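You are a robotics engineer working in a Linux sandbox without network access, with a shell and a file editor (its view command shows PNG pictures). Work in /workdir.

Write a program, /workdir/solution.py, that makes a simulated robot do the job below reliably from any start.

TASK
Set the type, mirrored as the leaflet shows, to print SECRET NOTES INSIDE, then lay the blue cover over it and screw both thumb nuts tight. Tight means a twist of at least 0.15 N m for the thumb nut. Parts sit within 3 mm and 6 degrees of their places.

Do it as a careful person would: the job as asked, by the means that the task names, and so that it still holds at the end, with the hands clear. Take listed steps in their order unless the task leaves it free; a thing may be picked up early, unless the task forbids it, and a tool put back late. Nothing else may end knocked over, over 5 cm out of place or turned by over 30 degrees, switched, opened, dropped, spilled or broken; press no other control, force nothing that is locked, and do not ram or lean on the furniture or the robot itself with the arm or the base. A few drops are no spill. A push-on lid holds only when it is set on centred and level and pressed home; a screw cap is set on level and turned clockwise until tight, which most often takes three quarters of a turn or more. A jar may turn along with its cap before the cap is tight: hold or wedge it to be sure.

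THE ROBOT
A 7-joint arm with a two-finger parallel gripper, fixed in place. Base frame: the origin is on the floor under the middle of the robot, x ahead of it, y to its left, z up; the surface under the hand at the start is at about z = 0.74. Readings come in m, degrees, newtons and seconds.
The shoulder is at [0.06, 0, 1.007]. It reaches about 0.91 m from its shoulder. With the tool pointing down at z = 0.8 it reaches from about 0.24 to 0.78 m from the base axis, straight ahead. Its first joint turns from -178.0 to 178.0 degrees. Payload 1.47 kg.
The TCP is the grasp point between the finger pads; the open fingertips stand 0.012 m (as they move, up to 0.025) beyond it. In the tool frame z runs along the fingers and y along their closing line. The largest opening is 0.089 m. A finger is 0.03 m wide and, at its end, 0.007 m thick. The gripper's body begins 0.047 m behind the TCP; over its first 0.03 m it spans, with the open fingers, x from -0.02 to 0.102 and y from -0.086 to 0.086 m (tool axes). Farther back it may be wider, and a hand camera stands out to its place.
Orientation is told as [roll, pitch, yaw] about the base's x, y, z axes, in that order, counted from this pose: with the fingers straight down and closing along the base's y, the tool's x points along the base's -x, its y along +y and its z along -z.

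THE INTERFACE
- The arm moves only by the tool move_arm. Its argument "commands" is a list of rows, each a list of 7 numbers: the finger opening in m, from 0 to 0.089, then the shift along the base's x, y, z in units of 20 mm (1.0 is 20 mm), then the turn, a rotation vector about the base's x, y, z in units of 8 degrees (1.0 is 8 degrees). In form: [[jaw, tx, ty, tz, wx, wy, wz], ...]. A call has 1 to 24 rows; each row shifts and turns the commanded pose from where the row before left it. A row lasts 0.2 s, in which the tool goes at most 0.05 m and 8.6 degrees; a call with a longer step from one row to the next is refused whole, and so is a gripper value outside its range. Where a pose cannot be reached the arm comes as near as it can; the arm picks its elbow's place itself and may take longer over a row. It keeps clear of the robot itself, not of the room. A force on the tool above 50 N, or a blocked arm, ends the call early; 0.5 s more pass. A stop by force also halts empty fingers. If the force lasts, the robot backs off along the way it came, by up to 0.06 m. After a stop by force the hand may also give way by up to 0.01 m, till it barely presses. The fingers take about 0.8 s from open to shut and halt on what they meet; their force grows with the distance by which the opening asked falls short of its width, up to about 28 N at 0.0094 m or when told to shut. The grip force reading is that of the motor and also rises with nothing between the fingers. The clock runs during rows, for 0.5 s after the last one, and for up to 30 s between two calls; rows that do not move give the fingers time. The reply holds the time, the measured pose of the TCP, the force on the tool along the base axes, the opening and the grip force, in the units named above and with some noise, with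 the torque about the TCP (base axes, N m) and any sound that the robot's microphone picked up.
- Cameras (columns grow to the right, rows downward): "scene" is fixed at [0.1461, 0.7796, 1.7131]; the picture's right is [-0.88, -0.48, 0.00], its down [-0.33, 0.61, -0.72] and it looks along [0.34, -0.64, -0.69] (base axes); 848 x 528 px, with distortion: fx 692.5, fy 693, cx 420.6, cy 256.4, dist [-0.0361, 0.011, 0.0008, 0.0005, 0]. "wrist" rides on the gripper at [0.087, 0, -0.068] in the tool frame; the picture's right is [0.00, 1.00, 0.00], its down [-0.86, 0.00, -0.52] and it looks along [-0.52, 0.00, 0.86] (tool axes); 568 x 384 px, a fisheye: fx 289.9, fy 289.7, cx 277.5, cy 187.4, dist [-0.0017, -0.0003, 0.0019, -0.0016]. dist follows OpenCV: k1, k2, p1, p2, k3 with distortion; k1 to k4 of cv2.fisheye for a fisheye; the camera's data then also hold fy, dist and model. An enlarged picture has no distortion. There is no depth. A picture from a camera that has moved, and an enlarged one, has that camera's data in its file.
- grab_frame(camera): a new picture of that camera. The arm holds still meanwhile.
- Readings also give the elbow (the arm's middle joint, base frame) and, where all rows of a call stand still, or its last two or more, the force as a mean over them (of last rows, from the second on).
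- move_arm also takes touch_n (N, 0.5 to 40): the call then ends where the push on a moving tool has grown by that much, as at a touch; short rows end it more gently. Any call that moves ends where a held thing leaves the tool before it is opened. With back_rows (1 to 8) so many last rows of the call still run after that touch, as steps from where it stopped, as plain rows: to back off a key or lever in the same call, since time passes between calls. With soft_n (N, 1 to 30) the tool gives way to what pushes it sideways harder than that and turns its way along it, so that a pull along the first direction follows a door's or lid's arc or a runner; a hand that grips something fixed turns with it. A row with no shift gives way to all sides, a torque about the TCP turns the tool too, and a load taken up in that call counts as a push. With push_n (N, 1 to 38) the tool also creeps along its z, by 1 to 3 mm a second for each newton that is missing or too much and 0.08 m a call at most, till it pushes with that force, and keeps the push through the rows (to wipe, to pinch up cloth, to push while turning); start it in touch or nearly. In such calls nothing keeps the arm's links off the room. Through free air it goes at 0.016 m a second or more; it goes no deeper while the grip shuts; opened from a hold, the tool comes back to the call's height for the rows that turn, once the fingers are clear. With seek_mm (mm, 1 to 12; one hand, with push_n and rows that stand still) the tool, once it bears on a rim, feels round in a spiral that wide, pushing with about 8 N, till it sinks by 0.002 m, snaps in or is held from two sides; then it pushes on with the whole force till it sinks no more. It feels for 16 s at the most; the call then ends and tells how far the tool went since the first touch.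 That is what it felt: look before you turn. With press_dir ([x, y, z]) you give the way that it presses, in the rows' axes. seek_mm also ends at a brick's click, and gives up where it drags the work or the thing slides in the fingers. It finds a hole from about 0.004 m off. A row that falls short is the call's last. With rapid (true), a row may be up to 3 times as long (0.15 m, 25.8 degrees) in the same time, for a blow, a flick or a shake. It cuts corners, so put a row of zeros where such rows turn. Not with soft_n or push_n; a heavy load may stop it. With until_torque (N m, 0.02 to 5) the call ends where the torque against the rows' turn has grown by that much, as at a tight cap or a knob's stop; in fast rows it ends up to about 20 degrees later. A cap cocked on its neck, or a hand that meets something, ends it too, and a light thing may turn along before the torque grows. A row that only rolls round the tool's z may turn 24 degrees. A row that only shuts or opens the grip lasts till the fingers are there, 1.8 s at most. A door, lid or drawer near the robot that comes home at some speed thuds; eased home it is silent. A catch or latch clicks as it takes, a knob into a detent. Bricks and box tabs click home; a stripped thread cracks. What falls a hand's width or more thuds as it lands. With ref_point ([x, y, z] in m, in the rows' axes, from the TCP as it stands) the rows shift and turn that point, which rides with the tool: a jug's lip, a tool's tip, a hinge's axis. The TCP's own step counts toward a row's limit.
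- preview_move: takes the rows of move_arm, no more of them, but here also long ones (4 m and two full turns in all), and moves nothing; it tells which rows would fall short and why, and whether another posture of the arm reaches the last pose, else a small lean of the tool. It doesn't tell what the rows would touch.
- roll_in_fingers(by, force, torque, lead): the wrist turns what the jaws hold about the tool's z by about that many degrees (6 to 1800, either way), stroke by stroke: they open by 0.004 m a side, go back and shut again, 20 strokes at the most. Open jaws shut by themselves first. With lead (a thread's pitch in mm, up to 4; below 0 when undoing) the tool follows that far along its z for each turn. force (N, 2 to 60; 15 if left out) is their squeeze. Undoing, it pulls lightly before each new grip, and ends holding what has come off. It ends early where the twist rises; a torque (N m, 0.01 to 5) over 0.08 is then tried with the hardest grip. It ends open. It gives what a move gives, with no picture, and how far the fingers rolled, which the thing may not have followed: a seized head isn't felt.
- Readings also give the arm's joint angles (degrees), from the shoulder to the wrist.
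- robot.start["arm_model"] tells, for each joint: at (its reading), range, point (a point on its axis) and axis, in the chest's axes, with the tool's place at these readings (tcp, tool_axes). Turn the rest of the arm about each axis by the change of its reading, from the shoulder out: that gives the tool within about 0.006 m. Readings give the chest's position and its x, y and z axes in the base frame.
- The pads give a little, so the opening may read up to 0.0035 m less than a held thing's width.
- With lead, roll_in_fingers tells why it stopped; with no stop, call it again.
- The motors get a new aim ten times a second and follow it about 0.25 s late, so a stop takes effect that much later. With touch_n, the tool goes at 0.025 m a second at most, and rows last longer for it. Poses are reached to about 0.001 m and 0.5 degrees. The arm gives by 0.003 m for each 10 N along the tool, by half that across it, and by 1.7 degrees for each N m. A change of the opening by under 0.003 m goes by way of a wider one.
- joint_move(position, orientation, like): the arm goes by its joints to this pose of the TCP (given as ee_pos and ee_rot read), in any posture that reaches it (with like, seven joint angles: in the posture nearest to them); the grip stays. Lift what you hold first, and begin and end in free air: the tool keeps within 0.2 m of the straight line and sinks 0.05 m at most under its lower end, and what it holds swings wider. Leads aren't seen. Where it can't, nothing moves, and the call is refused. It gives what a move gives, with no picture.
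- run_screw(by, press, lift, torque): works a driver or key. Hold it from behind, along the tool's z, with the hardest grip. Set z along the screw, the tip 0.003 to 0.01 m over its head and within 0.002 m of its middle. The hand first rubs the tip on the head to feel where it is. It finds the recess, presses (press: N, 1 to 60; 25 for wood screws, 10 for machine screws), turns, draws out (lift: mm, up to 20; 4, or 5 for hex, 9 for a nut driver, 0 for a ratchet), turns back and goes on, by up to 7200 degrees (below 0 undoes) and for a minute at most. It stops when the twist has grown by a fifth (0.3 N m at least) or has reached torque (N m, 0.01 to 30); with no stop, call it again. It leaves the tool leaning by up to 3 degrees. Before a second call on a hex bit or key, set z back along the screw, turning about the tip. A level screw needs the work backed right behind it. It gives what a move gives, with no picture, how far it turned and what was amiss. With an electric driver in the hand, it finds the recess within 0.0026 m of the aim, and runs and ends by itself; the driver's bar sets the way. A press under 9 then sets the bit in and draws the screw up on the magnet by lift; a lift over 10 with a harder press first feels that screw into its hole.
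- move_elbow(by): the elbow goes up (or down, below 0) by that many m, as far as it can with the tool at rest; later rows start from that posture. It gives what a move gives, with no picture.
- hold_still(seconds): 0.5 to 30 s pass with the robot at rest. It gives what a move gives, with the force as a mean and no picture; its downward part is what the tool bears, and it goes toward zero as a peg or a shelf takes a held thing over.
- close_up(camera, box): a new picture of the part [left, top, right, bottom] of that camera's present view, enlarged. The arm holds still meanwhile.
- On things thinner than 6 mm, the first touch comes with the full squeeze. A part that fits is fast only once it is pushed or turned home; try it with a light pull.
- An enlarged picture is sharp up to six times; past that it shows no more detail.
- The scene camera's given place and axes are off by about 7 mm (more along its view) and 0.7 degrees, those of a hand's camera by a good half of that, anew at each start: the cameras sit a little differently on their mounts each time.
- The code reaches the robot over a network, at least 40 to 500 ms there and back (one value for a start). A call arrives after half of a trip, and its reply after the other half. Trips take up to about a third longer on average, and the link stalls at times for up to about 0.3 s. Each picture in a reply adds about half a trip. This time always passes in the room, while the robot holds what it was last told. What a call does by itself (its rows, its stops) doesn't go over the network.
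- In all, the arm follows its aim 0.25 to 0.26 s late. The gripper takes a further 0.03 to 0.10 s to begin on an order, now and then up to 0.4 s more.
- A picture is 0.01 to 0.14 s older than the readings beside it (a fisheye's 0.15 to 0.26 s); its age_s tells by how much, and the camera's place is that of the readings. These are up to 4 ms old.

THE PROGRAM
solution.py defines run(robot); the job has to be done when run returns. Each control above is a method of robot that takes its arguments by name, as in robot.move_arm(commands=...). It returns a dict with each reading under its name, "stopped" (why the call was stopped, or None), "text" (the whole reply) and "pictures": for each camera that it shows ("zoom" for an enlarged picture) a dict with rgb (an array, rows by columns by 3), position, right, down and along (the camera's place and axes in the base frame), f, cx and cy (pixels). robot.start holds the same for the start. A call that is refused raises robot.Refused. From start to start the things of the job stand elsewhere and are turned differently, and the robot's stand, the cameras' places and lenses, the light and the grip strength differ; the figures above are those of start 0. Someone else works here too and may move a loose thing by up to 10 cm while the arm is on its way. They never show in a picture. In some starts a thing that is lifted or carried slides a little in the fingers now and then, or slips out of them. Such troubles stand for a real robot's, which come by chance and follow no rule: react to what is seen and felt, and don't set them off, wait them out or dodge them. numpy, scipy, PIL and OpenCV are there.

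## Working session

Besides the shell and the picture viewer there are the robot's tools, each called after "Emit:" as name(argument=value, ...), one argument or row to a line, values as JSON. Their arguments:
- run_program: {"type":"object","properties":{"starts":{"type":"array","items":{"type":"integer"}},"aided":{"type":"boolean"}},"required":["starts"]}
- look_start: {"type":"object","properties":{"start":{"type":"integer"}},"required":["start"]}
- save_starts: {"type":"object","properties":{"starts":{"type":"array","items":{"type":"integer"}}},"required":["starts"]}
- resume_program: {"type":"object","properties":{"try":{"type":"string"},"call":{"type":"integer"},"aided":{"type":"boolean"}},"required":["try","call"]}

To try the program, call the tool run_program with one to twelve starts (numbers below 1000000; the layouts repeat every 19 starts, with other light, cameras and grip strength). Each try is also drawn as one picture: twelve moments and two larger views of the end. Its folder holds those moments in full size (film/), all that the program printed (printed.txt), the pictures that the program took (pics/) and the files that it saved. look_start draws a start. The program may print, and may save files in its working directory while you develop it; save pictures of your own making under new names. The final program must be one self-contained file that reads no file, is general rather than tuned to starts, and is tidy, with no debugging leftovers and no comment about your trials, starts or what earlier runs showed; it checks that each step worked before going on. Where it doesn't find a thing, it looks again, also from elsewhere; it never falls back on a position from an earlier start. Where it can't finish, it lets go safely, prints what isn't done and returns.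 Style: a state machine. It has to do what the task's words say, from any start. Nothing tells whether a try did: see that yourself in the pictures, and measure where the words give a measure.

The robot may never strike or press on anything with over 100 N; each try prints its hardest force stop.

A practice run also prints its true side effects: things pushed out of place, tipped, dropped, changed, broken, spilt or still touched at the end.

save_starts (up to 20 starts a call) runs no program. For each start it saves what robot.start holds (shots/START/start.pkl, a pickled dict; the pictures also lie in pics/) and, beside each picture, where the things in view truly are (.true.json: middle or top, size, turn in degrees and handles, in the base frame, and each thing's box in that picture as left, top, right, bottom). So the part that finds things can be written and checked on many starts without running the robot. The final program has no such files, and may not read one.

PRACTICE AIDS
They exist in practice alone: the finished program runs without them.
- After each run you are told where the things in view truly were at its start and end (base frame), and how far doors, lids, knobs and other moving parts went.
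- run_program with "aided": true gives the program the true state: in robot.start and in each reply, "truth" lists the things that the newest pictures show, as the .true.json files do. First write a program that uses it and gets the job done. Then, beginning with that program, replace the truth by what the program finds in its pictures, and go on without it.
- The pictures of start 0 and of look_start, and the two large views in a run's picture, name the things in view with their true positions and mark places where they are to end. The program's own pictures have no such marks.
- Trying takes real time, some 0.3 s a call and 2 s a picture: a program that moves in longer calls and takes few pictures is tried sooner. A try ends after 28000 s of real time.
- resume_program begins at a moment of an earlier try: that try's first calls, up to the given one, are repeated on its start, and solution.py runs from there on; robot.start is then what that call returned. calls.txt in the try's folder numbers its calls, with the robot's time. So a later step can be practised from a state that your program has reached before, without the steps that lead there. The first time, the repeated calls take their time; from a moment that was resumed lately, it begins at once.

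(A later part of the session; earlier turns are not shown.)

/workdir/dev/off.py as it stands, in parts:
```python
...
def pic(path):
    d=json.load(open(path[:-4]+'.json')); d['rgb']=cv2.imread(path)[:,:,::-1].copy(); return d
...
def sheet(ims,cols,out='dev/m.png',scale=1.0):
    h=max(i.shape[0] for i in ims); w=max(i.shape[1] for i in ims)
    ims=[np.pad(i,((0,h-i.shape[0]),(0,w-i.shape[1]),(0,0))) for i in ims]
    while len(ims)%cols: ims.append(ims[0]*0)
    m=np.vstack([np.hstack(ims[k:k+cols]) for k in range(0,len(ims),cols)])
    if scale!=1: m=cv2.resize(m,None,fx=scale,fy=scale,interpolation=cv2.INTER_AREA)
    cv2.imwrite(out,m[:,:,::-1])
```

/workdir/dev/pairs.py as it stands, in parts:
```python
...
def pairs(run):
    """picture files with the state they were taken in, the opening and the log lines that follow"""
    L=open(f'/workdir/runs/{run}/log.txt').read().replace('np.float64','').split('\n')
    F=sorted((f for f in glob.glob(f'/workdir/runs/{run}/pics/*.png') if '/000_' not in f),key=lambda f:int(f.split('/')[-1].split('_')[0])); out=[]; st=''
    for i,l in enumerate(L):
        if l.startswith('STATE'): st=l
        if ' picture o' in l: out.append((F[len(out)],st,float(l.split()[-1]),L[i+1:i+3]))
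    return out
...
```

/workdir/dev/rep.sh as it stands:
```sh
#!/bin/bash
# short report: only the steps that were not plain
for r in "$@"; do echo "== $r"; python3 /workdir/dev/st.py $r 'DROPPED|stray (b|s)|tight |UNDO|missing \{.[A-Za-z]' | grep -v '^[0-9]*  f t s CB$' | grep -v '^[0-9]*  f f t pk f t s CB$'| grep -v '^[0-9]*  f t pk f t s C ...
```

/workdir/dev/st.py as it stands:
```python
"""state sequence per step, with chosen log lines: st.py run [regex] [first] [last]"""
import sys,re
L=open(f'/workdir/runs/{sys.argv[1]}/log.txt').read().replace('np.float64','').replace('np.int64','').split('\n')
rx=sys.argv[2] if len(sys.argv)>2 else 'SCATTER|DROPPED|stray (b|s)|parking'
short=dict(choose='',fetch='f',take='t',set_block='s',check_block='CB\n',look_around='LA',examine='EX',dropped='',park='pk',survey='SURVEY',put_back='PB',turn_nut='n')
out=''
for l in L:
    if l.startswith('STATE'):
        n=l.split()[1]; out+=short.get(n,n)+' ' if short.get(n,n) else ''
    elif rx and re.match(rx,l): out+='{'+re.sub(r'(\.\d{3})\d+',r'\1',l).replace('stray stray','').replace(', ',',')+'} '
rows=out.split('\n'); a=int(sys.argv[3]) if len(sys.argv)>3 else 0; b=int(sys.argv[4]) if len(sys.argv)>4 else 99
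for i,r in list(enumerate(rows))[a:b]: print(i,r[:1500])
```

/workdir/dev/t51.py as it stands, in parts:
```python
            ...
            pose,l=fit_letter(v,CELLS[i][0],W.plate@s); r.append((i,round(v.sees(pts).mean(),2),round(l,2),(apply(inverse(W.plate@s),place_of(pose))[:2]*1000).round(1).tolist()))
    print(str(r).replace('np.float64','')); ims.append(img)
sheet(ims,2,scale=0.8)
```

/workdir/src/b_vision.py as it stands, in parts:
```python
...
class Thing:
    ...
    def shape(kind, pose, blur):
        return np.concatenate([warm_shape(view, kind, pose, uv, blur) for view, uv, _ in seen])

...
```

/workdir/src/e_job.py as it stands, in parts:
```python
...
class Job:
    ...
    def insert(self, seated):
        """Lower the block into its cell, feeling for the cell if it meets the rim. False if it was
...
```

View /workdir/dev/m.png

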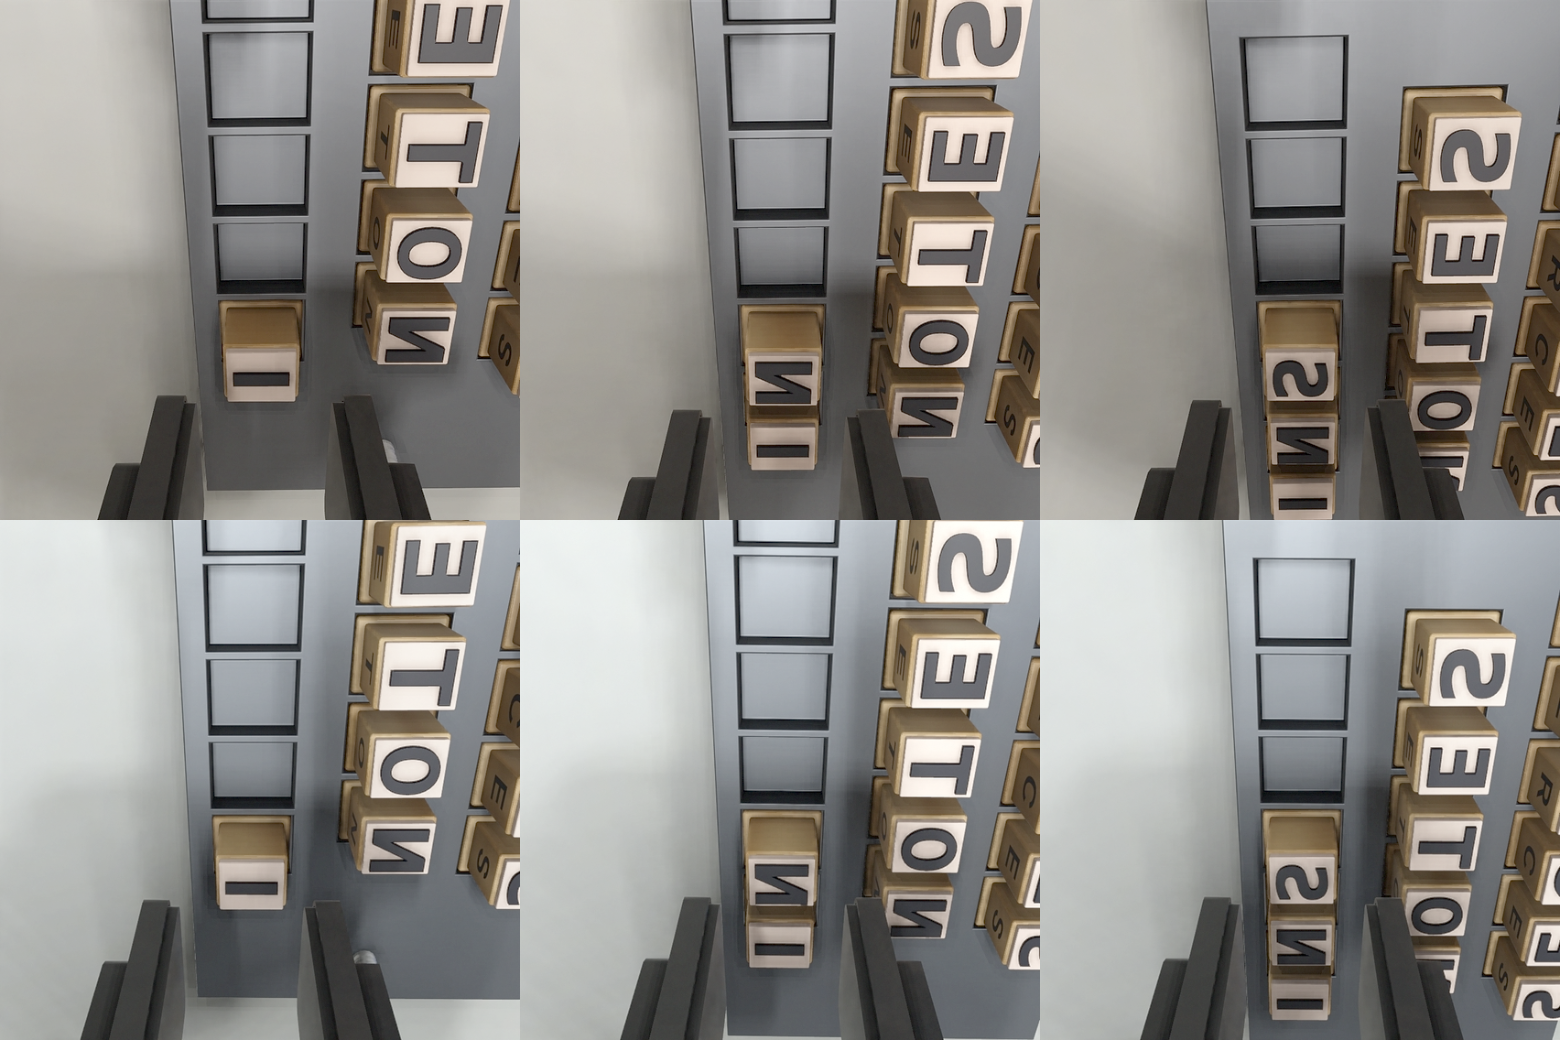

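Emit:
run_program(
  starts=[19,20,23,24,25,26,27,28],
)

```text
start 19: the program ran to its end; ended at 1408 s after 732 calls; force stops 0; side effects: none; picture: runs/030_start19/film.png
truly, at the start (base frame, m): type block middle [0.598, -0.277, 0.756], turned 78.0 degrees; type block middle [0.784, -0.298, 0.756], turned -27.0 degrees; type block middle [0.314, 0.116, 0.756], turned 59.0 degrees; type block middle [0.737, -0.199, 0.756], turned 88.0 degrees; type block middle [0.56, -0.201, 0.756], turned -162.0 degrees; type block middle [0.53, 0.168, 0.756], turned -27.0 degrees; type block middle [0.59, -0.415, 0.756], turned 105.0 degrees; type block middle [0.634, -0.183, 0.756], turned 121.0 degrees; type block middle [0.651, 0.155, 0.756], turned -9.0 degrees; type block middle [0.681, 0.26, 0.756], turned -79.0 degrees; type block middle [0.517, -0.287, 0.756], turned -123.0 degrees; type block middle [0.596, 0.161, 0.756], turned 16.0 degrees; type block middle [0.631, -0.326, 0.756], turned 61.0 degrees; type block middle [0.596, 0.338, 0.756], turned -25.0 degrees; type block middle [0.418, -0.056, 0.756], turned -143.0 degrees; type block middle [0.479, 0.176, 0.756], turned -101.0 degrees
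truly, at the end (base frame, m): type block middle [0.598, -0.077, 0.764], turned -91.0 degrees; type block middle [0.563, 0.001, 0.764], turned -91.0 degrees; type block middle [0.599, -0.033, 0.764], turned -91.0 degrees; type block middle [0.599, -0.011, 0.764], turned -91.0 degrees; type block middle [0.599, -0.055, 0.764], turned -91.0 degrees; type block middle [0.6, 0.033, 0.764], turned -91.0 degrees; type block middle [0.525, -0.054, 0.764], turned -91.0 degrees; type block middle [0.562, -0.043, 0.764], turned -91.0 degrees; type block middle [0.562, -0.022, 0.764], turned -91.0 degrees; type block middle [0.599, 0.011, 0.764], turned -91.0 degrees; type block middle [0.563, 0.022, 0.764], turned -91.0 degrees; type block middle [0.526, -0.01, 0.764], turned 89.0 degrees; type block middle [0.562, -0.065, 0.764], turned -91.0 degrees; type block middle [0.525, -0.032, 0.764], turned -91.0 degrees; type block middle [0.525, -0.076, 0.764], turned 89.0 degrees; type block middle [0.526, 0.012, 0.764], turned -91.0 degrees
The type is set, the cover lies on it and both thumb nuts are tight.

start 20: the program ran to its end; ended at 1435 s after 738 calls; force stops 0; side effects: none; picture: runs/030_start20/film.png
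truly, at the start (base frame, m): type block middle [0.404, 0.146, 0.756], turned 100.0 degrees; type block middle [0.438, -0.154, 0.756], turned -156.0 degrees; type block middle [0.759, 0.241, 0.756], turned 105.0 degrees; type block middle [0.548, -0.144, 0.756], turned -85.0 degrees; type block middle [0.594, -0.118, 0.756], turned -54.0 degrees; type block middle [0.543, 0.409, 0.756], turned -39.0 degrees; type block middle [0.377, -0.135, 0.756], turned -151.0 degrees; type block middle [0.655, -0.111, 0.756], turned -17.0 degrees; type block middle [0.496, 0.365, 0.756], turned -31.0 degrees; type block middle [0.768, 0.296, 0.756], turned -72.0 degrees; type block middle [0.766, -0.167, 0.756], turned 56.0 degrees; type block middle [0.402, -0.072, 0.756], turned -94.0 degrees; type block middle [0.741, -0.089, 0.756], turned 2.0 degrees; type block middle [0.433, 0.251, 0.756], turned -111.0 degrees; type block middle [0.65, 0.432, 0.756], turned -128.0 degrees; type block middle [0.429, 0.194, 0.756], turned 41.0 degrees
truly, at the end (base frame, m): type block middle [0.606, 0.024, 0.764], turned -90.0 degrees; type block middle [0.569, 0.101, 0.764], turned -90.0 degrees; type block middle [0.606, 0.068, 0.764], turned -90.0 degrees; type block middle [0.606, 0.09, 0.764], turned -90.0 degrees; type block middle [0.606, 0.112, 0.764], turned -90.0 degrees; type block middle [0.569, 0.079, 0.764], turned -90.0 degrees; type block middle [0.532, 0.046, 0.764], turned 90.0 degrees; type block middle [0.569, 0.057, 0.764], turned 90.0 degrees; type block middle [0.606, 0.134, 0.764], turned -90.0 degrees; type block middle [0.532, 0.134, 0.764], turned -90.0 degrees; type block middle [0.532, 0.068, 0.764], turned -90.0 degrees; type block middle [0.532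, 0.024, 0.764], turned 90.0 degrees; type block middle [0.569, 0.035, 0.764], turned 90.0 degrees; type block middle [0.569, 0.123, 0.764], turned -90.0 degrees; type block middle [0.532, 0.09, 0.764], turned -90.0 degrees; type block middle [0.532, 0.112, 0.764], turned -90.0 degrees
The type is set, the cover lies on it and both thumb nuts are tight.

start 23: the program ran to its end; ended at 1154 s after 671 calls; force stops 0; side effects: none; picture: runs/030_start23/film.png
truly, at the start (base frame, m): type block middle [0.521, 0.106, 0.756], turned -166.0 degrees; type block middle [0.355, -0.271, 0.756], turned 32.0 degrees; type block middle [0.366, 0.202, 0.756], turned 131.0 degrees; type block middle [0.428, -0.407, 0.756], turned -26.0 degrees; type block middle [0.505, -0.26, 0.756], turned 60.0 degrees; type block middle [0.428, 0.026, 0.756], turned 44.0 degrees; type block middle [0.737, -0.304, 0.756], turned -5.0 degrees; type block middle [0.606, -0.236, 0.756], turned -10.0 degrees; type block middle [0.634, 0.114, 0.756], turned 157.0 degrees; type block middle [0.488, 0.284, 0.756], turned -65.0 degrees; type block middle [0.575, -0.429, 0.756], turned -63.0 degrees; type block middle [0.417, -0.102, 0.756], turned 17.0 degrees; type block middle [0.651, -0.33, 0.756], turned 132.0 degrees; type block middle [0.419, -0.047, 0.756], turned 115.0 degrees; type block middle [0.528, 0.222, 0.756], turned -84.0 degrees; type block middle [0.646, 0.214, 0.756], turned -17.0 degrees
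truly, at the end (base frame, m): type block middle [0.515, -0.027, 0.764], turned -89.0 degrees; type block middle [0.515, -0.05, 0.764], turned -89.0 degrees; type block middle [0.553, -0.082, 0.764], turned -89.0 degrees; type block middle [0.552, -0.06, 0.764], turned -89.0 degrees; type block middle [0.553, -0.104, 0.764], turned -89.0 degrees; type block middle [0.552, -0.016, 0.764], turned -89.0 degrees; type block middle [0.479, -0.105, 0.764], turned 91.0 degrees; type block middle [0.516, -0.093, 0.764], turned 91.0 degrees; type block middle [0.516, -0.071, 0.764], turned -90.0 degrees; type block middle [0.478, -0.017, 0.764], turned -89.0 degrees; type block middle [0.479, -0.083, 0.764], turned -89.0 degrees; type block middle [0.48, -0.127, 0.764], turned -89.0 degrees; type block middle [0.516, -0.116, 0.764], turned -89.0 degrees; type block middle [0.554, -0.126, 0.764], turned -89.0 degrees; type block middle [0.479, -0.061, 0.764], turned 91.0 degrees; type block middle [0.478, -0.039, 0.764], turned -89.0 degrees
The type is set, the cover lies on it and both thumb nuts are tight.

start 24: the program ran to its end; ended at 1131 s after 641 calls; force stops 0; side effects: none; picture: runs/030_start24/film.png
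truly, at the start (base frame, m): type block middle [0.553, -0.227, 0.756], turned -62.0 degrees; type block middle [0.542, -0.317, 0.756], turned 148.0 degrees; type block middle [0.662, 0.288, 0.756], turned 176.0 degrees; type block middle [0.474, -0.19, 0.756], turned -160.0 degrees; type block middle [0.49, -0.356, 0.756], turned -19.0 degrees; type block middle [0.418, -0.052, 0.756], turned -164.0 degrees; type block middle [0.64, -0.305, 0.756], turned 48.0 degrees; type block middle [0.317, -0.012, 0.756], turned -153.0 degrees; type block middle [0.424, 0.171, 0.756], turned 121.0 degrees; type block middle [0.574, 0.152, 0.756], turned 117.0 degrees; type block middle [0.325, -0.111, 0.756], turned -81.0 degrees; type block middle [0.74, -0.177, 0.756], turned 98.0 degrees; type block middle [0.318, -0.184, 0.756], turned -177.0 degrees; type block middle [0.417, 0.018, 0.756], turned -57.0 degrees; type block middle [0.492, 0.198, 0.756], turned -13.0 degrees; type block middle [0.683, 0.212, 0.756], turned 42.0 degrees
truly, at the end (base frame, m): type block middle [0.518, 0.021, 0.764], turned -89.0 degrees; type block middle [0.555, 0.011, 0.764], turned -89.0 degrees; type block middle [0.556, -0.033, 0.764], turned -89.0 degrees; type block middle [0.555, -0.011, 0.764], turned -89.0 degrees; type block middle [0.48, 0.031, 0.764], turned -88.0 degrees; type block middle [0.554, 0.033, 0.764], turned -89.0 degrees; type block middle [0.482, -0.057, 0.764], turned -89.0 degrees; type block middle [0.519, -0.045, 0.764], turned 91.0 degrees; type block middle [0.519, -0.023, 0.764], turned -89.0 degrees; type block middle [0.556, -0.055, 0.764], turned -89.0 degrees; type block middle [0.482, -0.035, 0.764], turned -89.0 degrees; type block middle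 [0.481, -0.013, 0.764], turned -89.0 degrees; type block middle [0.519, -0.067, 0.764], turned 91.0 degrees; type block middle [0.556, -0.077, 0.764], turned -89.0 degrees; type block middle [0.483, -0.079, 0.764], turned 91.0 degrees; type block middle [0.481, 0.009, 0.764], turned -89.0 degrees
The type is set, the cover lies on it and both thumb nuts are tight.

start 25: the program ran to its end; ended at 1346 s after 681 calls; force stops 0; side effects: none; picture: runs/030_start25/film.png
truly, at the start (base frame, m): type block middle [0.415, -0.115, 0.756], turned -106.0 degrees; type block middle [0.356, -0.138, 0.756], turned 117.0 degrees; type block middle [0.479, 0.192, 0.756], turned -133.0 degrees; type block middle [0.583, -0.428, 0.756], turned 123.0 degrees; type block middle [0.653, -0.456, 0.756], turned -167.0 degrees; type block middle [0.538, 0.073, 0.756], turned 44.0 degrees; type block middle [0.429, -0.43, 0.756], turned -61.0 degrees; type block middle [0.747, -0.278, 0.756], turned 106.0 degrees; type block middle [0.667, 0.191, 0.756], turned 80.0 degrees; type block middle [0.492, 0.042, 0.756], turned -142.0 degrees; type block middle [0.441, -0.338, 0.756], turned 2.0 degrees; type block middle [0.367, 0.082, 0.756], turned 84.0 degrees; type block middle [0.581, -0.363, 0.756], turned -14.0 degrees; type block middle [0.626, 0.112, 0.756], turned -51.0 degrees; type block middle [0.399, 0.259, 0.756], turned 90.0 degrees; type block middle [0.426, -0.159, 0.756], turned 111.0 degrees
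truly, at the end (base frame, m): type block middle [0.604, -0.176, 0.764], turned -91.0 degrees; type block middle [0.606, -0.088, 0.764], turned -91.0 degrees; type block middle [0.605, -0.132, 0.764], turned -91.0 degrees; type block middle [0.605, -0.11, 0.764], turned -91.0 degrees; type block middle [0.532, -0.065, 0.764], turned -91.0 degrees; type block middle [0.606, -0.066, 0.764], turned -91.0 degrees; type block middle [0.531, -0.153, 0.764], turned 89.0 degrees; type block middle [0.568, -0.143, 0.764], turned -91.0 degrees; type block middle [0.568, -0.121, 0.764], turned -91.0 degrees; type block middle [0.605, -0.154, 0.764], turned -91.0 degrees; type block middle [0.531, -0.131, 0.764], turned -91.0 degrees; type block middle [0.531, -0.175, 0.764], turned -91.0 degrees; type block middle [0.568, -0.165, 0.764], turned 89.0 degrees; type block middle [0.569, -0.077, 0.764], turned -91.0 degrees; type block middle [0.531, -0.109, 0.764], turned -91.0 degrees; type block middle [0.532, -0.087, 0.764], turned -91.0 degrees
The type is set, the cover lies on it and both thumb nuts are tight.

start 26: the program ran to its end; ended at 1481 s after 729 calls; force stops 0; side effects: none; picture: runs/030_start26/film.png
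truly, at the start (base frame, m): type block middle [0.739, -0.204, 0.756], turned -78.0 degrees; type block middle [0.406, 0.028, 0.756], turned 26.0 degrees; type block middle [0.524, 0.236, 0.756], turned 99.0 degrees; type block middle [0.675, -0.269, 0.756], turned 147.0 degrees; type block middle [0.756, -0.1, 0.756], turned -15.0 degrees; type block middle [0.631, 0.389, 0.756], turned -14.0 degrees; type block middle [0.475, 0.151, 0.756], turned -21.0 degrees; type block middle [0.788, -0.159, 0.756], turned -160.0 degrees; type block middle [0.629, 0.316, 0.756], turned -162.0 degrees; type block middle [0.58, 0.266, 0.756], turned -20.0 degrees; type block middle [0.45, 0.083, 0.756], turned -19.0 degrees; type block middle [0.577, 0.475, 0.756], turned 60.0 degrees; type block middle [0.504, -0.164, 0.756], turned -5.0 degrees; type block middle [0.444, 0.244, 0.756], turned -8.0 degrees; type block middle [0.523, 0.474, 0.756], turned -23.0 degrees; type block middle [0.629, 0.231, 0.756], turned -98.0 degrees
truly, at the end (base frame, m): type block middle [0.533, 0.068, 0.764], turned -90.0 degrees; type block middle [0.606, 0.046, 0.764], turned -90.0 degrees; type block middle [0.606, 0.068, 0.764], turned -90.0 degrees; type block middle [0.607, 0.09, 0.764], turned -90.0 degrees; type block middle [0.57, 0.101, 0.764], turned -90.0 degrees; type block middle [0.57, 0.079, 0.764], turned -90.0 degrees; type block middle [0.569, 0.035, 0.764], turned 90.0 degrees; type block middle [0.569, 0.057, 0.764], turned -90.0 degrees; type block middle [0.607, 0.134, 0.764], turned -90.0 degrees; type block middle [0.607, 0.112, 0.764], turned -90.0 degrees; type block middle [0.606, 0.024, 0.764], turned -90.0 degrees; type block middle [0.532, 0.024, 0.764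], turned 90.0 degrees; type block middle [0.532, 0.046, 0.764], turned 90.0 degrees; type block middle [0.57, 0.123, 0.764], turned -90.0 degrees; type block middle [0.533, 0.09, 0.764], turned 90.0 degrees; type block middle [0.533, 0.112, 0.764], turned -90.0 degrees
The type is set, the cover lies on it and both thumb nuts are tight.

start 27: the program ran to its end; ended at 1430 s after 724 calls; force stops 0; side effects: none; picture: runs/030_start27/film.png
truly, at the start (base frame, m): type block middle [0.576, -0.263, 0.756], turned -92.0 degrees; type block middle [0.386, 0.02, 0.756], turned 41.0 degrees; type block middle [0.531, -0.184, 0.756], turned 66.0 degrees; type block middle [0.698, -0.184, 0.756], turned -22.0 degrees; type block middle [0.429, -0.161, 0.756], turned 75.0 degrees; type block middle [0.492, 0.167, 0.756], turned -99.0 degrees; type block middle [0.484, -0.046, 0.756], turned -73.0 degrees; type block middle [0.552, -0.306, 0.756], turned 147.0 degrees; type block middle [0.772, 0.221, 0.756], turned 81.0 degrees; type block middle [0.657, -0.253, 0.756], turned -79.0 degrees; type block middle [0.483, -0.183, 0.756], turned -58.0 degrees; type block middle [0.615, 0.267, 0.756], turned -39.0 degrees; type block middle [0.762, -0.191, 0.756], turned 59.0 degrees; type block middle [0.621, 0.136, 0.756], turned -9.0 degrees; type block middle [0.69, 0.271, 0.756], turned 150.0 degrees; type block middle [0.497, 0.255, 0.756], turned 131.0 degrees
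truly, at the end (base frame, m): type block middle [0.531, -0.032, 0.764], turned -90.0 degrees; type block middle [0.605, 0.013, 0.764], turned -89.0 degrees; type block middle [0.605, -0.032, 0.764], turned -89.0 degrees; type block middle [0.605, -0.01, 0.764], turned -90.0 degrees; type block middle [0.568, 0.001, 0.764], turned -89.0 degrees; type block middle [0.605, 0.034, 0.764], turned -89.0 degrees; type block middle [0.568, -0.065, 0.764], turned 90.0 degrees; type block middle [0.568, -0.043, 0.764], turned -89.0 degrees; type block middle [0.568, -0.021, 0.764], turned -90.0 degrees; type block middle [0.531, 0.034, 0.764], turned -89.0 degrees; type block middle [0.567, 0.023, 0.764], turned -89.0 degrees; type block middle [0.532, -0.076, 0.764], turned 91.0 degrees; type block middle [0.531, -0.054, 0.764], turned -90.0 degrees; type block middle [0.606, -0.076, 0.764], turned -89.0 degrees; type block middle [0.531, -0.01, 0.764], turned -89.0 degrees; type block middle [0.531, 0.012, 0.764], turned -89.0 degrees
The type is set, the cover lies on it and both thumb nuts are tight.

start 28: the program ran to its end; ended at 1956 s after 1092 calls; force stops 0; side effects: none; picture: runs/030_start28/film.png
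truly, at the start (base frame, m): type block middle [0.44, 0.144, 0.756], turned -179.0 degrees; type block middle [0.564, -0.304, 0.756], turned -111.0 degrees; type block middle [0.339, 0.032, 0.756], turned 28.0 degrees; type block middle [0.592, -0.373, 0.756], turned -173.0 degrees; type block middle [0.391, -0.054, 0.756], turned -20.0 degrees; type block middle [0.418, 0.093, 0.756], turned 60.0 degrees; type block middle [0.416, 0.034, 0.756], turned 53.0 degrees; type block middle [0.733, -0.275, 0.756], turned 25.0 degrees; type block middle [0.638, 0.303, 0.756], turned -173.0 degrees; type block middle [0.452, 0.265, 0.756], turned -42.0 degrees; type block middle [0.424, -0.162, 0.756], turned -21.0 degrees; type block middle [0.541, 0.11, 0.756], turned -58.0 degrees; type block middle [0.456, -0.267, 0.756], turned -52.0 degrees; type block middle [0.66, 0.256, 0.756], turned 139.0 degrees; type block middle [0.507, 0.289, 0.756], turned 76.0 degrees; type block middle [0.669, 0.081, 0.756], turned 105.0 degrees
truly, at the end (base frame, m): type block middle [0.557, -0.125, 0.764], turned -90.0 degrees; type block middle [0.557, -0.103, 0.764], turned -90.0 degrees; type block middle [0.557, -0.081, 0.764], turned -90.0 degrees; type block middle [0.428, -0.045, 0.756], turned -7.0 degrees; type block middle [0.483, -0.015, 0.764], turned -91.0 degrees; type block middle [0.413, -0.1, 0.756], turned -108.0 degrees; type block middle [0.52, -0.114, 0.764], turned -90.0 degrees; type block middle [0.52, -0.092, 0.764], turned 89.0 degrees; type block middle [0.52, -0.07, 0.764], turned -90.0 degrees; type block middle [0.52, -0.048, 0.764], turned -90.0 degrees; type block middle [0.483, -0.081, 0.764], turned -90.0 degrees; type block middle [0.483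, -0.125, 0.764], turned 90.0 degrees; type block middle [0.483, -0.103, 0.764], turned 90.0 degrees; type block middle [0.522, -0.026, 0.765], turned -90.0 degrees; type block middle [0.483, -0.059, 0.764], turned -90.0 degrees; type block middle [0.483, -0.037, 0.764], turned -89.0 degrees
Stopped: could not take the E. Not done: 2 blocks are not set, the cover is not on, 2 thumb nuts are not tight.
```

```bash
cd /workdir; W=600 sh dev/rep.sh 030_start19 030_start20 030_start23 030_start24 030_start25 030_start26 030_start27 | grep -v "^0 locate calibrate SURVEY f t s CB" | sed 's/ n n n n n n\( n\)* / n* /g; s/tighten_nut {tight /{/g; s/ -\?0.00* / /g' | cut -c1-260; W=1200 sh dev/rep.sh 030_start28
```

```text
== 030_start19
8  f t LA f t pk f t s CB
17  check_type f t carry_cover lay_cover check_cover f t start_nut thread_nut n* {False 120.0} n {True 11.0} f t pk f t start_nut thread_nut n* {False 120.0} n {False 120.0} n {True 1.0} finish 
== 030_start20
0 locate calibrate SURVEY f LA EX f t s CB
2  f t pk PB {DROPPED C} LA f t s CB
14  f t pk f f t s CB
17  check_type f t carry_cover lay_cover check_cover f t start_nut PB {DROPPED nut} LA EX f t start_nut thread_nut n* {False 120.0} n {True 1.0} f t start_nut thread_nut n* {False 120.0} n {True 17.0} finish 
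== 030_start23
12  f t pk f f t s CB
17  check_type f t carry_cover lay_cover check_cover f t start_nut thread_nut n* {False 120.0} n {False 120.0} n {True 18.0} f t start_nut thread_nut n* {False 120.0} n {True 11.0} finish 
== 030_start24
6  f f t s CB
17  check_type f t carry_cover lay_cover check_cover f t start_nut thread_nut n* {False 120.0} n {True 11.0} f t start_nut thread_nut n* {False 120.0} n {True 2.0} finish 
== 030_start25
17  check_type f t carry_cover lay_cover check_cover f t start_nut thread_nut n* {False 120.0} n {True 2.0} f t pk f t start_nut thread_nut n* {False 120.0} n {True 21.0} finish 
== 030_start26
4  f t s PB {DROPPED E} LA EX { block [0.603,0.144,0.756] [0.0,0.01,1.0] [-0.23,0.97,-0.01] 0.976} f t pk f t s CB
7  f t pk f f t s CB
17  check_type f t carry_cover lay_cover check_cover f t LA EX f t start_nut thread_nut n* {False 120.0} n {True 11.0} f t start_nut thread_nut n* {False 120.0} n {True 52.0} finish 
== 030_start27
17  check_type f t carry_cover lay_cover check_cover f t start_nut thread_nut n* {False 120.0} n {True 2.0} f t start_nut thread_nut n* {False 120.0} n {False 120.0} n {True 29.0} finish 
== 030_start28
0 locate calibrate SURVEY f t s CB
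4  f t s s CB
7  f t pk f f t s CB
8  f f t s CB
14  f t s s CB
17  check_type check_type check_type LA EX { block [0.519,-0.027,0.750] [0.13,0.05,0.99] [-0.0,1.0,-0.05] 0.936} f t pk f t pk f t s CB
18  check_type check_type check_type LA EX { block [0.555,-0.037,0.750] [0.14,-0.01,0.99] [0.01,1.0,0.01] 0.963} f t pk f t LA EX f LA EX f LA EX f LA EX f LA EX f LA EX f LA EX f LA EX f LA EX f LA EX f LA EX f LA EX f LA EX f LA EX f LA EX f LA EX f t pk f LA EX f LA EX f LA EX f LA EX f LA EX f LA EX f LA EX f LA EX f 
```

View /workdir/runs/030_start28/film.png

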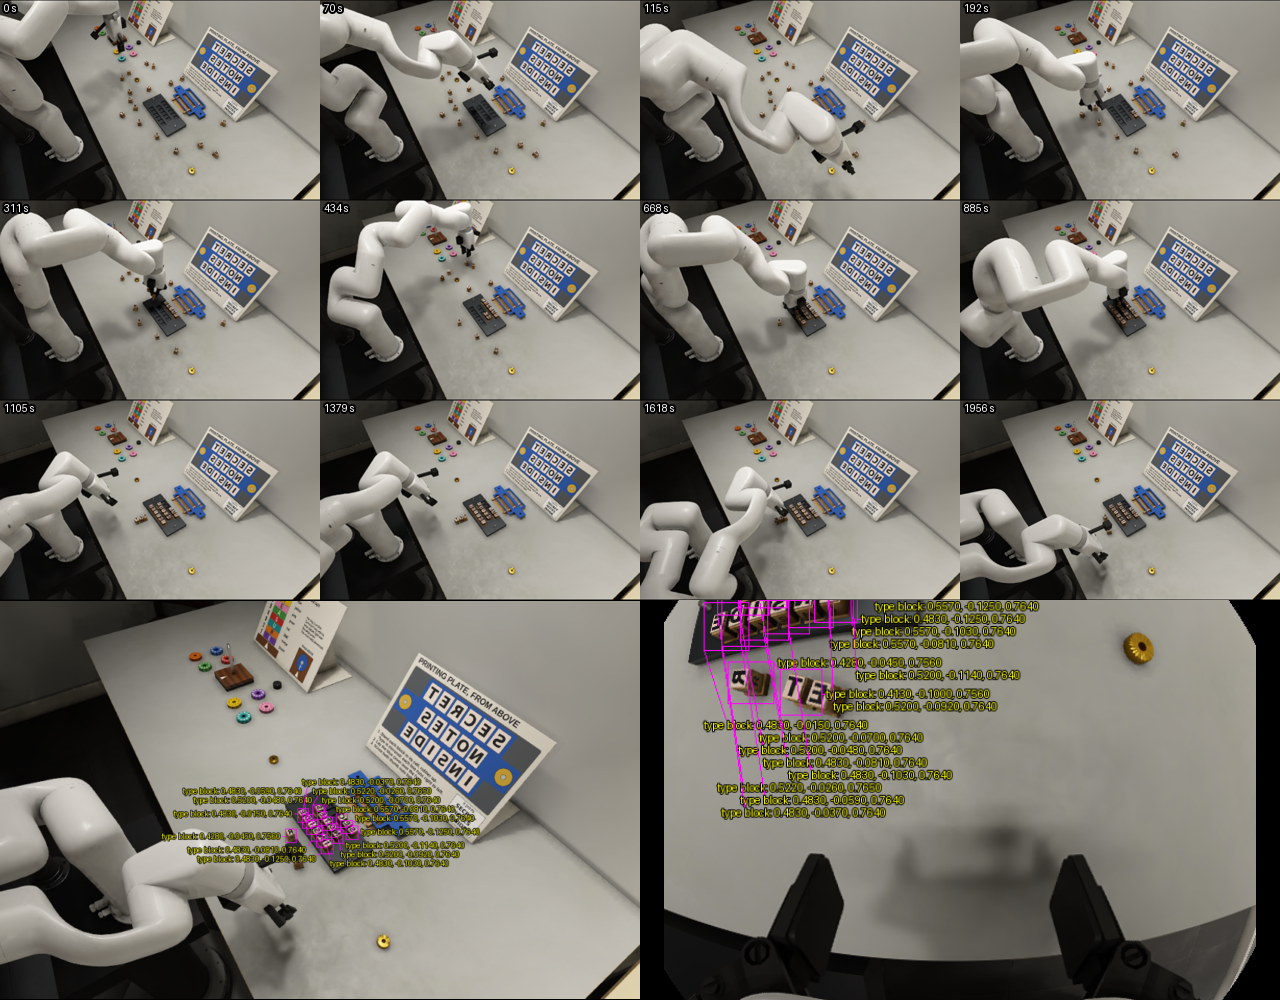

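```bash
cd /workdir; n=$(grep -n "STATE check_type" runs/030_start28/log.txt | head -1 | cut -d: -f1); tail -n +$n runs/030_start28/log.txt | grep -v "^   #" | awk '!/^in cell/ || $NF<0.93 || ($4+0)^2>1.5 || ($5+0)^2>1.5' | sed 's/np.float64//g' | cut -c1-230 | head -120
```

```text
STATE check_type 983 ('E', [0.4821, -0.0153, 0.7484], -90)
plate [519.1445, -70.2341] -90.3669 share 1.0
in cell S [-0.9643, -0.739] -1.304 0.0
STATE choose 989 ('E', [0.4821, -0.0153, 0.7484], -90)
STATE check_type 989 ('E', [0.4821, -0.0153, 0.7484], -90)
plate [518.6495, -70.0237] -90.2857 share 0.8971
in cell S [0.9815, -1.0651] 2.9374 0.2772
STATE choose 993 ('E', [0.4821, -0.0153, 0.7484], -90)
STATE check_type 993 ('E', [0.4821, -0.0153, 0.7484], -90)
plate [519.4565, -69.8045] -90.3892 share 0.9565
in cell S [0.0873, -1.8914] 1.04 0.2096
STATE look_around 998 ('stray block', [0.5198, -0.0258, 0.7484], -90)
plate [518.9755, -69.7761] -90.3978 share 1.0
seen [('nut', 0.5206, 0.2133, (-0.0), 0.569)]
seen [('nut', 0.5215, 0.2136, (-0.0), 0.472)]
blobs [[0.5169, -0.0232, 0.7554]]
STATE choose 1022 ('stray block', [0.5198, -0.0258, 0.7484], -90)
STATE examine 1022 ('stray block', [0.5198, -0.0258, 0.7484], -90)
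seen []
seen []
seen []
stray fits [('b', 0.936, 8), ('b', 0.902, 8), ('b', 0.903, 8), ('b', 0.937, 8), ('b', 0.902, 8), ('b', 0.937, 8), ('b', 0.937, 8), ('b', 0.902, 8), ('n', 0.71, 92), ('n', 0.713, 91)]
stray stray block [0.5192, -0.0278, 0.7503] [0.13, 0.05, 0.99] [-0.0, 1.0, -0.05] 0.9368
STATE choose 1055 ('stray block', [0.5198, -0.0258, 0.7484], -90)
STATE fetch 1061 ('stray block', [0.5192, -0.0278, 0.7503], 90)
STATE take 1073 ('stray block', [0.5192, -0.0278, 0.7503], 90)
grasp [0.5225, -0.0206, 0.7938] 89.9026 -0.0 True -2 0.0209 0.0279
STATE park 1082 ('stray block', [0.5192, -0.0278, 0.7503], 90)
parking [0.3996, -0.0282, 0.7843] 179.7842 -2.0 0.6419
seen [('S', 0.4037, -0.0303, (-5.2), 0.988)]
STATE choose 1105 ('stray block', [0.4052, -0.03, 0.7405], 175)
STATE fetch 1105 ('S', [0.4037, -0.0303, 0.7404], -5)
seen [('S', 0.4045, -0.0303, (-5.1), 0.963)]
STATE take 1112 ('S', [0.4045, -0.0303, 0.7404], -5)
grasp [0.4085, -0.0306, 0.7784] 174.8604 -0.0 False None 0.0194 0.0334
STATE park 1119 ('S', [0.4045, -0.0303, 0.7404], -5)
parking [0.4045, -0.0492, 0.7791] 90.6985 -0.0292 0.3292
STATE choose 1134 ('S', [0.405, -0.0449, 0.7405], -97)
STATE fetch 1134 ('S', [0.405, -0.0449, 0.7404], -97)
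seen [('S', 0.4056, -0.044, (-97.3), 0.969)]
STATE take 1143 ('S', [0.4056, -0.044, 0.7404], -97)
grasp [0.4061, -0.04, 0.7784] -97.3487 -0.0 True None 0.0194 0.0334
STATE set_block 1149 ('S', [0.4056, -0.044, 0.7404], -97)
held [0.04, -0.05, -1.44] [0.731, 0.665, 0.375]
plate [518.8777, -70.7545] -90.3896 share 0.8182
aim error [0.2063, 0.4594, 0.2501]
insert [0.3063, 0.5594, 0.0501]
STATE check_block 1177 ('S', [0.5195, -0.0262, 0.7484], -90)
plate [518.7227, -70.7022] -90.3398 share 0.9487
STATE choose 1179 ('S', [0.5195, -0.0262, 0.7484], -90)
STATE check_type 1179 ('S', [0.5195, -0.0262, 0.7484], -90)
plate [518.8705, -70.2986] -90.3652 share 1.0
in cell E [-0.463, -1.4782] -2.976 0.742
STATE choose 1188 ('S', [0.5195, -0.0262, 0.7484], -90)
STATE check_type 1188 ('S', [0.5195, -0.0262, 0.7484], -90)
plate [518.8662, -69.9765] -90.294 share 0.9275
in cell E [-0.0679, -1.0114] -0.2252 0.7665
STATE choose 1193 ('S', [0.5195, -0.0262, 0.7484], -90)
STATE check_type 1193 ('S', [0.5195, -0.0262, 0.7484], -90)
plate [519.2444, -69.9417] -90.4082 share 0.9783
in cell E [-0.7639, -1.6206] -2.1383 0.7376
STATE look_around 1197 ('stray block', [0.5565, -0.0372, 0.7484], -90)
plate [518.8368, -69.5577] -90.3917 share 0.92
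seen [('nut', 0.4585, -0.367, (-0.0), 0.417), ('nut', 0.5212, 0.2135, (-0.0), 0.583)]
seen [('nut', 0.5213, 0.2138, (-0.0), 0.458)]
blobs [[0.5526, -0.0375, 0.7554]]
STATE choose 1219 ('stray block', [0.5565, -0.0372, 0.7484], -90)
STATE examine 1219 ('stray block', [0.5565, -0.0372, 0.7484], -90)
seen []
seen []
seen []
stray fits [('b', 0.964, 8), ('b', 0.883, 11), ('b', 0.882, 11), ('b', 0.861, 10), ('b', 0.86, 9), ('b', 0.883, 11), ('b', 0.882, 11), ('b', 0.883, 11), ('n', 0.706, 96), ('n', 0.72, 91)]
stray stray block [0.5558, -0.037, 0.7504] [0.14, -0.01, 0.99] [0.01, 1.0, 0.01] 0.9638
STATE choose 1249 ('stray block', [0.5565, -0.0372, 0.7484], -90)
STATE fetch 1253 ('stray block', [0.5558, -0.037, 0.7504], 90)
STATE take 1261 ('stray block', [0.5558, -0.037, 0.7504], 90)
grasp [0.5594, -0.0371, 0.7942] 89.6708 -0.0 True 0 0.0209 0.0369
STATE park 1268 ('stray block', [0.5558, -0.037, 0.7504], 90)
parking [0.4051, -0.0436, 0.7843] 179.7734 -0.0 0.5372
seen [('R', 0.427, -0.0459, (-7.6), 0.972), ('E', 0.4051, -0.0431, (-6.9), 0.967)]
STATE choose 1284 ('stray block', [0.4049, -0.045, 0.7405], 173)
STATE fetch 1285 ('stray block', [0.5566, -0.0152, 0.7484], -90)
STATE take 1286 ('stray block', [0.5566, -0.0152, 0.7484], -90)
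grasp [0.5566, -0.0152, 0.7878] 179.5918 -0.0 True 0 0.0156 0.0316
STATE look_around 1292 ('stray block', [0.5566, -0.0152, 0.7484], -90)
plate [519.1366, -69.9255] -90.364 share 0.9474
seen [('nut', 0.4595, -0.3687, (-0.0), 0.528)]
seen [('R', 0.4278, -0.0447, (-7.5), 0.977), ('E', 0.4058, -0.042, (-7.2), 0.963), ('T', 0.384, -0.0389, (-6.4), 0.979), ('nut', 0.5219, 0.2136, (-0.0), 0.458)]
blobs [[0.6163, 0.4353, 0.7554]]
STATE choose 1310 ('stray block', [0.5566, -0.0152, 0.7484], -90)
STATE examine 1310 ('stray block', [0.5566, -0.0152, 0.7484], -90)
seen []
seen []
seen []
stray fits [('b', 0.335, 16), ('b', 0.303, 24), ('b', 0.329, 18), ('b', 0.307, 19), ('b', 0.323, 15), ('b', 0.307, 25), ('b', 0.324, 16), ('b', 0.31, 25), ('n', 0.358, 101), ('n', 0.341, 100)]
STATE choose 1337 ('stray block', [0.5566, -0.0152, 0.7484], -90)
STATE fetch 1337 ('E', [0.4058, -0.042, 0.7404], -7)
seen [('R', 0.4277, -0.0453, (-8.0), 0.934), ('T', 0.3837, -0.0397, (-6.3), 0.984)]
STATE look_around 1346 ('E', [0.4058, -0.042, 0.7404], -7)
plate [518.8941, -69.5348] -90.3512 share 1.0
seen [('R', 0.4272, -0.0448, (-8.4), 0.901), ('T', 0.3832, -0.0392, (-6.4), 0.959), ('nut', 0.5198, 0.2123, (-0.0), 0.514)]
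seen [('R', 0.4275, -0.0443, (-7.3), 0.981), ('E', 0.4055, -0.0416, (-6.4), 0.965), ('T', 0.3836, -0.0386, (-6.1), 0.979), ('nut', 0.5212, 0.2139, (-0.0), 0.472)]
blobs [[0.4058, -0.042, 0.7554]]
STATE choose 1367 ('E', [0.4058, -0.042, 0.7404], -7)
STATE examine 1367 ('E', [0.4058, -0.042, 0.7404], -7)
seen [('R', 0.4246, -0.0481, (-7.8), 0.982), ('E', 0.4027, -0.0452, (-7.4), 0.985), ('T', 0.3809, -0.0421, (-6.8), 0.989)]
seen [('R', 0.4275, -0.0453, (-7.6), 0.974), ('E', 0.4057, -0.0425, (-7.3), 0.981), ('T', 0.3838, -0.0396, (-6.0), 0.976)]
seen [('R', 0.4276, -0.0465, (-7.6), 0.981), ('E', 0.4057, -0.0437, (-7.4), 0.985), ('T', 0.3839, -0.0407, (-6.4), 0.986)]
STATE choose 1386 ('E', [0.4058, -0.042, 0.7404], -7)
STATE fetch 1386 ('E', [0.4057, -0.0425, 0.7404], -7)
seen [('R', 0.4275, -0.046, (-8.1), 0.928), ('T', 0.3835, -0.0403, (-6.3), 0.985)]
STATE look_around 1392 ('E', [0.4057, -0.0425, 0.7404], -7)
plate [518.8339, -69.8668] -90.4468 share 0.987
seen [('R', 0.4283, -0.0448, (-6.2), 0.925), ('T', 0.3843, -0.0391, (-5.9), 0.969), ('E', 0.4062, -0.0422, (-7.2), 0.907), ('nut', 0.4582, -0.3694, (-0.0), 0.528)]
seen [('R', 0.4276, -0.0446, (-7.6), 0.98), ('E', 0.4056, -0.0419, (-6.8), 0.964), ('T', 0.3837, -0.0389, (-6.1), 0.974), ('nut', 0.5214, 0.2134, (-0.0), 0.458)]
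blobs [[0.4057, -0.0425, 0.7554]]
STATE choose 1411 ('E', [0.4057, -0.0425, 0.7404], -7)
STATE examine 1411 ('E', [0.4057, -0.0425, 0.7404], -7)
seen [('R', 0.4264, -0.0457, (-7.7), 0.982), ('E', 0.4045, -0.043, (-7.2), 0.985), ('T', 0.3827, -0.0401, (-6.4), 0.989)]
seen [('R', 0.4272, -0.0454, (-7.8), 0.978), ('E', 0.4053, -0.0427, (-7.4), 0.977), ('T', 0.3834, -0.0398, (-6.3), 0.966)]
```

```bash
cd /workdir; cat > dev/t67.py <<'E'
import sys,re; sys.path.insert(0,'dev')
from off import *; from pairs import *
run='030_start28'
A=pairs(run); P=[p for p in A if 'check_type' in p[1]]
ims=[]
for p in P[:6]:
    im=pic(p[0])['rgb']; h,w=im.shape[:2]; print(p[0],im.shape); im=im[int(h*.2):int(h*.8),int(w*.15):int(w*.85)]; ims.append(cv2.resize(im,(520,446)))
sheet(ims,3)
E
python3 dev/t67.py
```

```text
/workdir/runs/030_start28/pics/490_zoom.png (568, 568, 3)
/workdir/runs/030_start28/pics/492_zoom.png (568, 568, 3)
/workdir/runs/030_start28/pics/494_zoom.png (568, 568, 3)
/workdir/runs/030_start28/pics/566_zoom.png (568, 568, 3)
/workdir/runs/030_start28/pics/568_zoom.png (568, 568, 3)
/workdir/runs/030_start28/pics/570_zoom.png (568, 568, 3)
```

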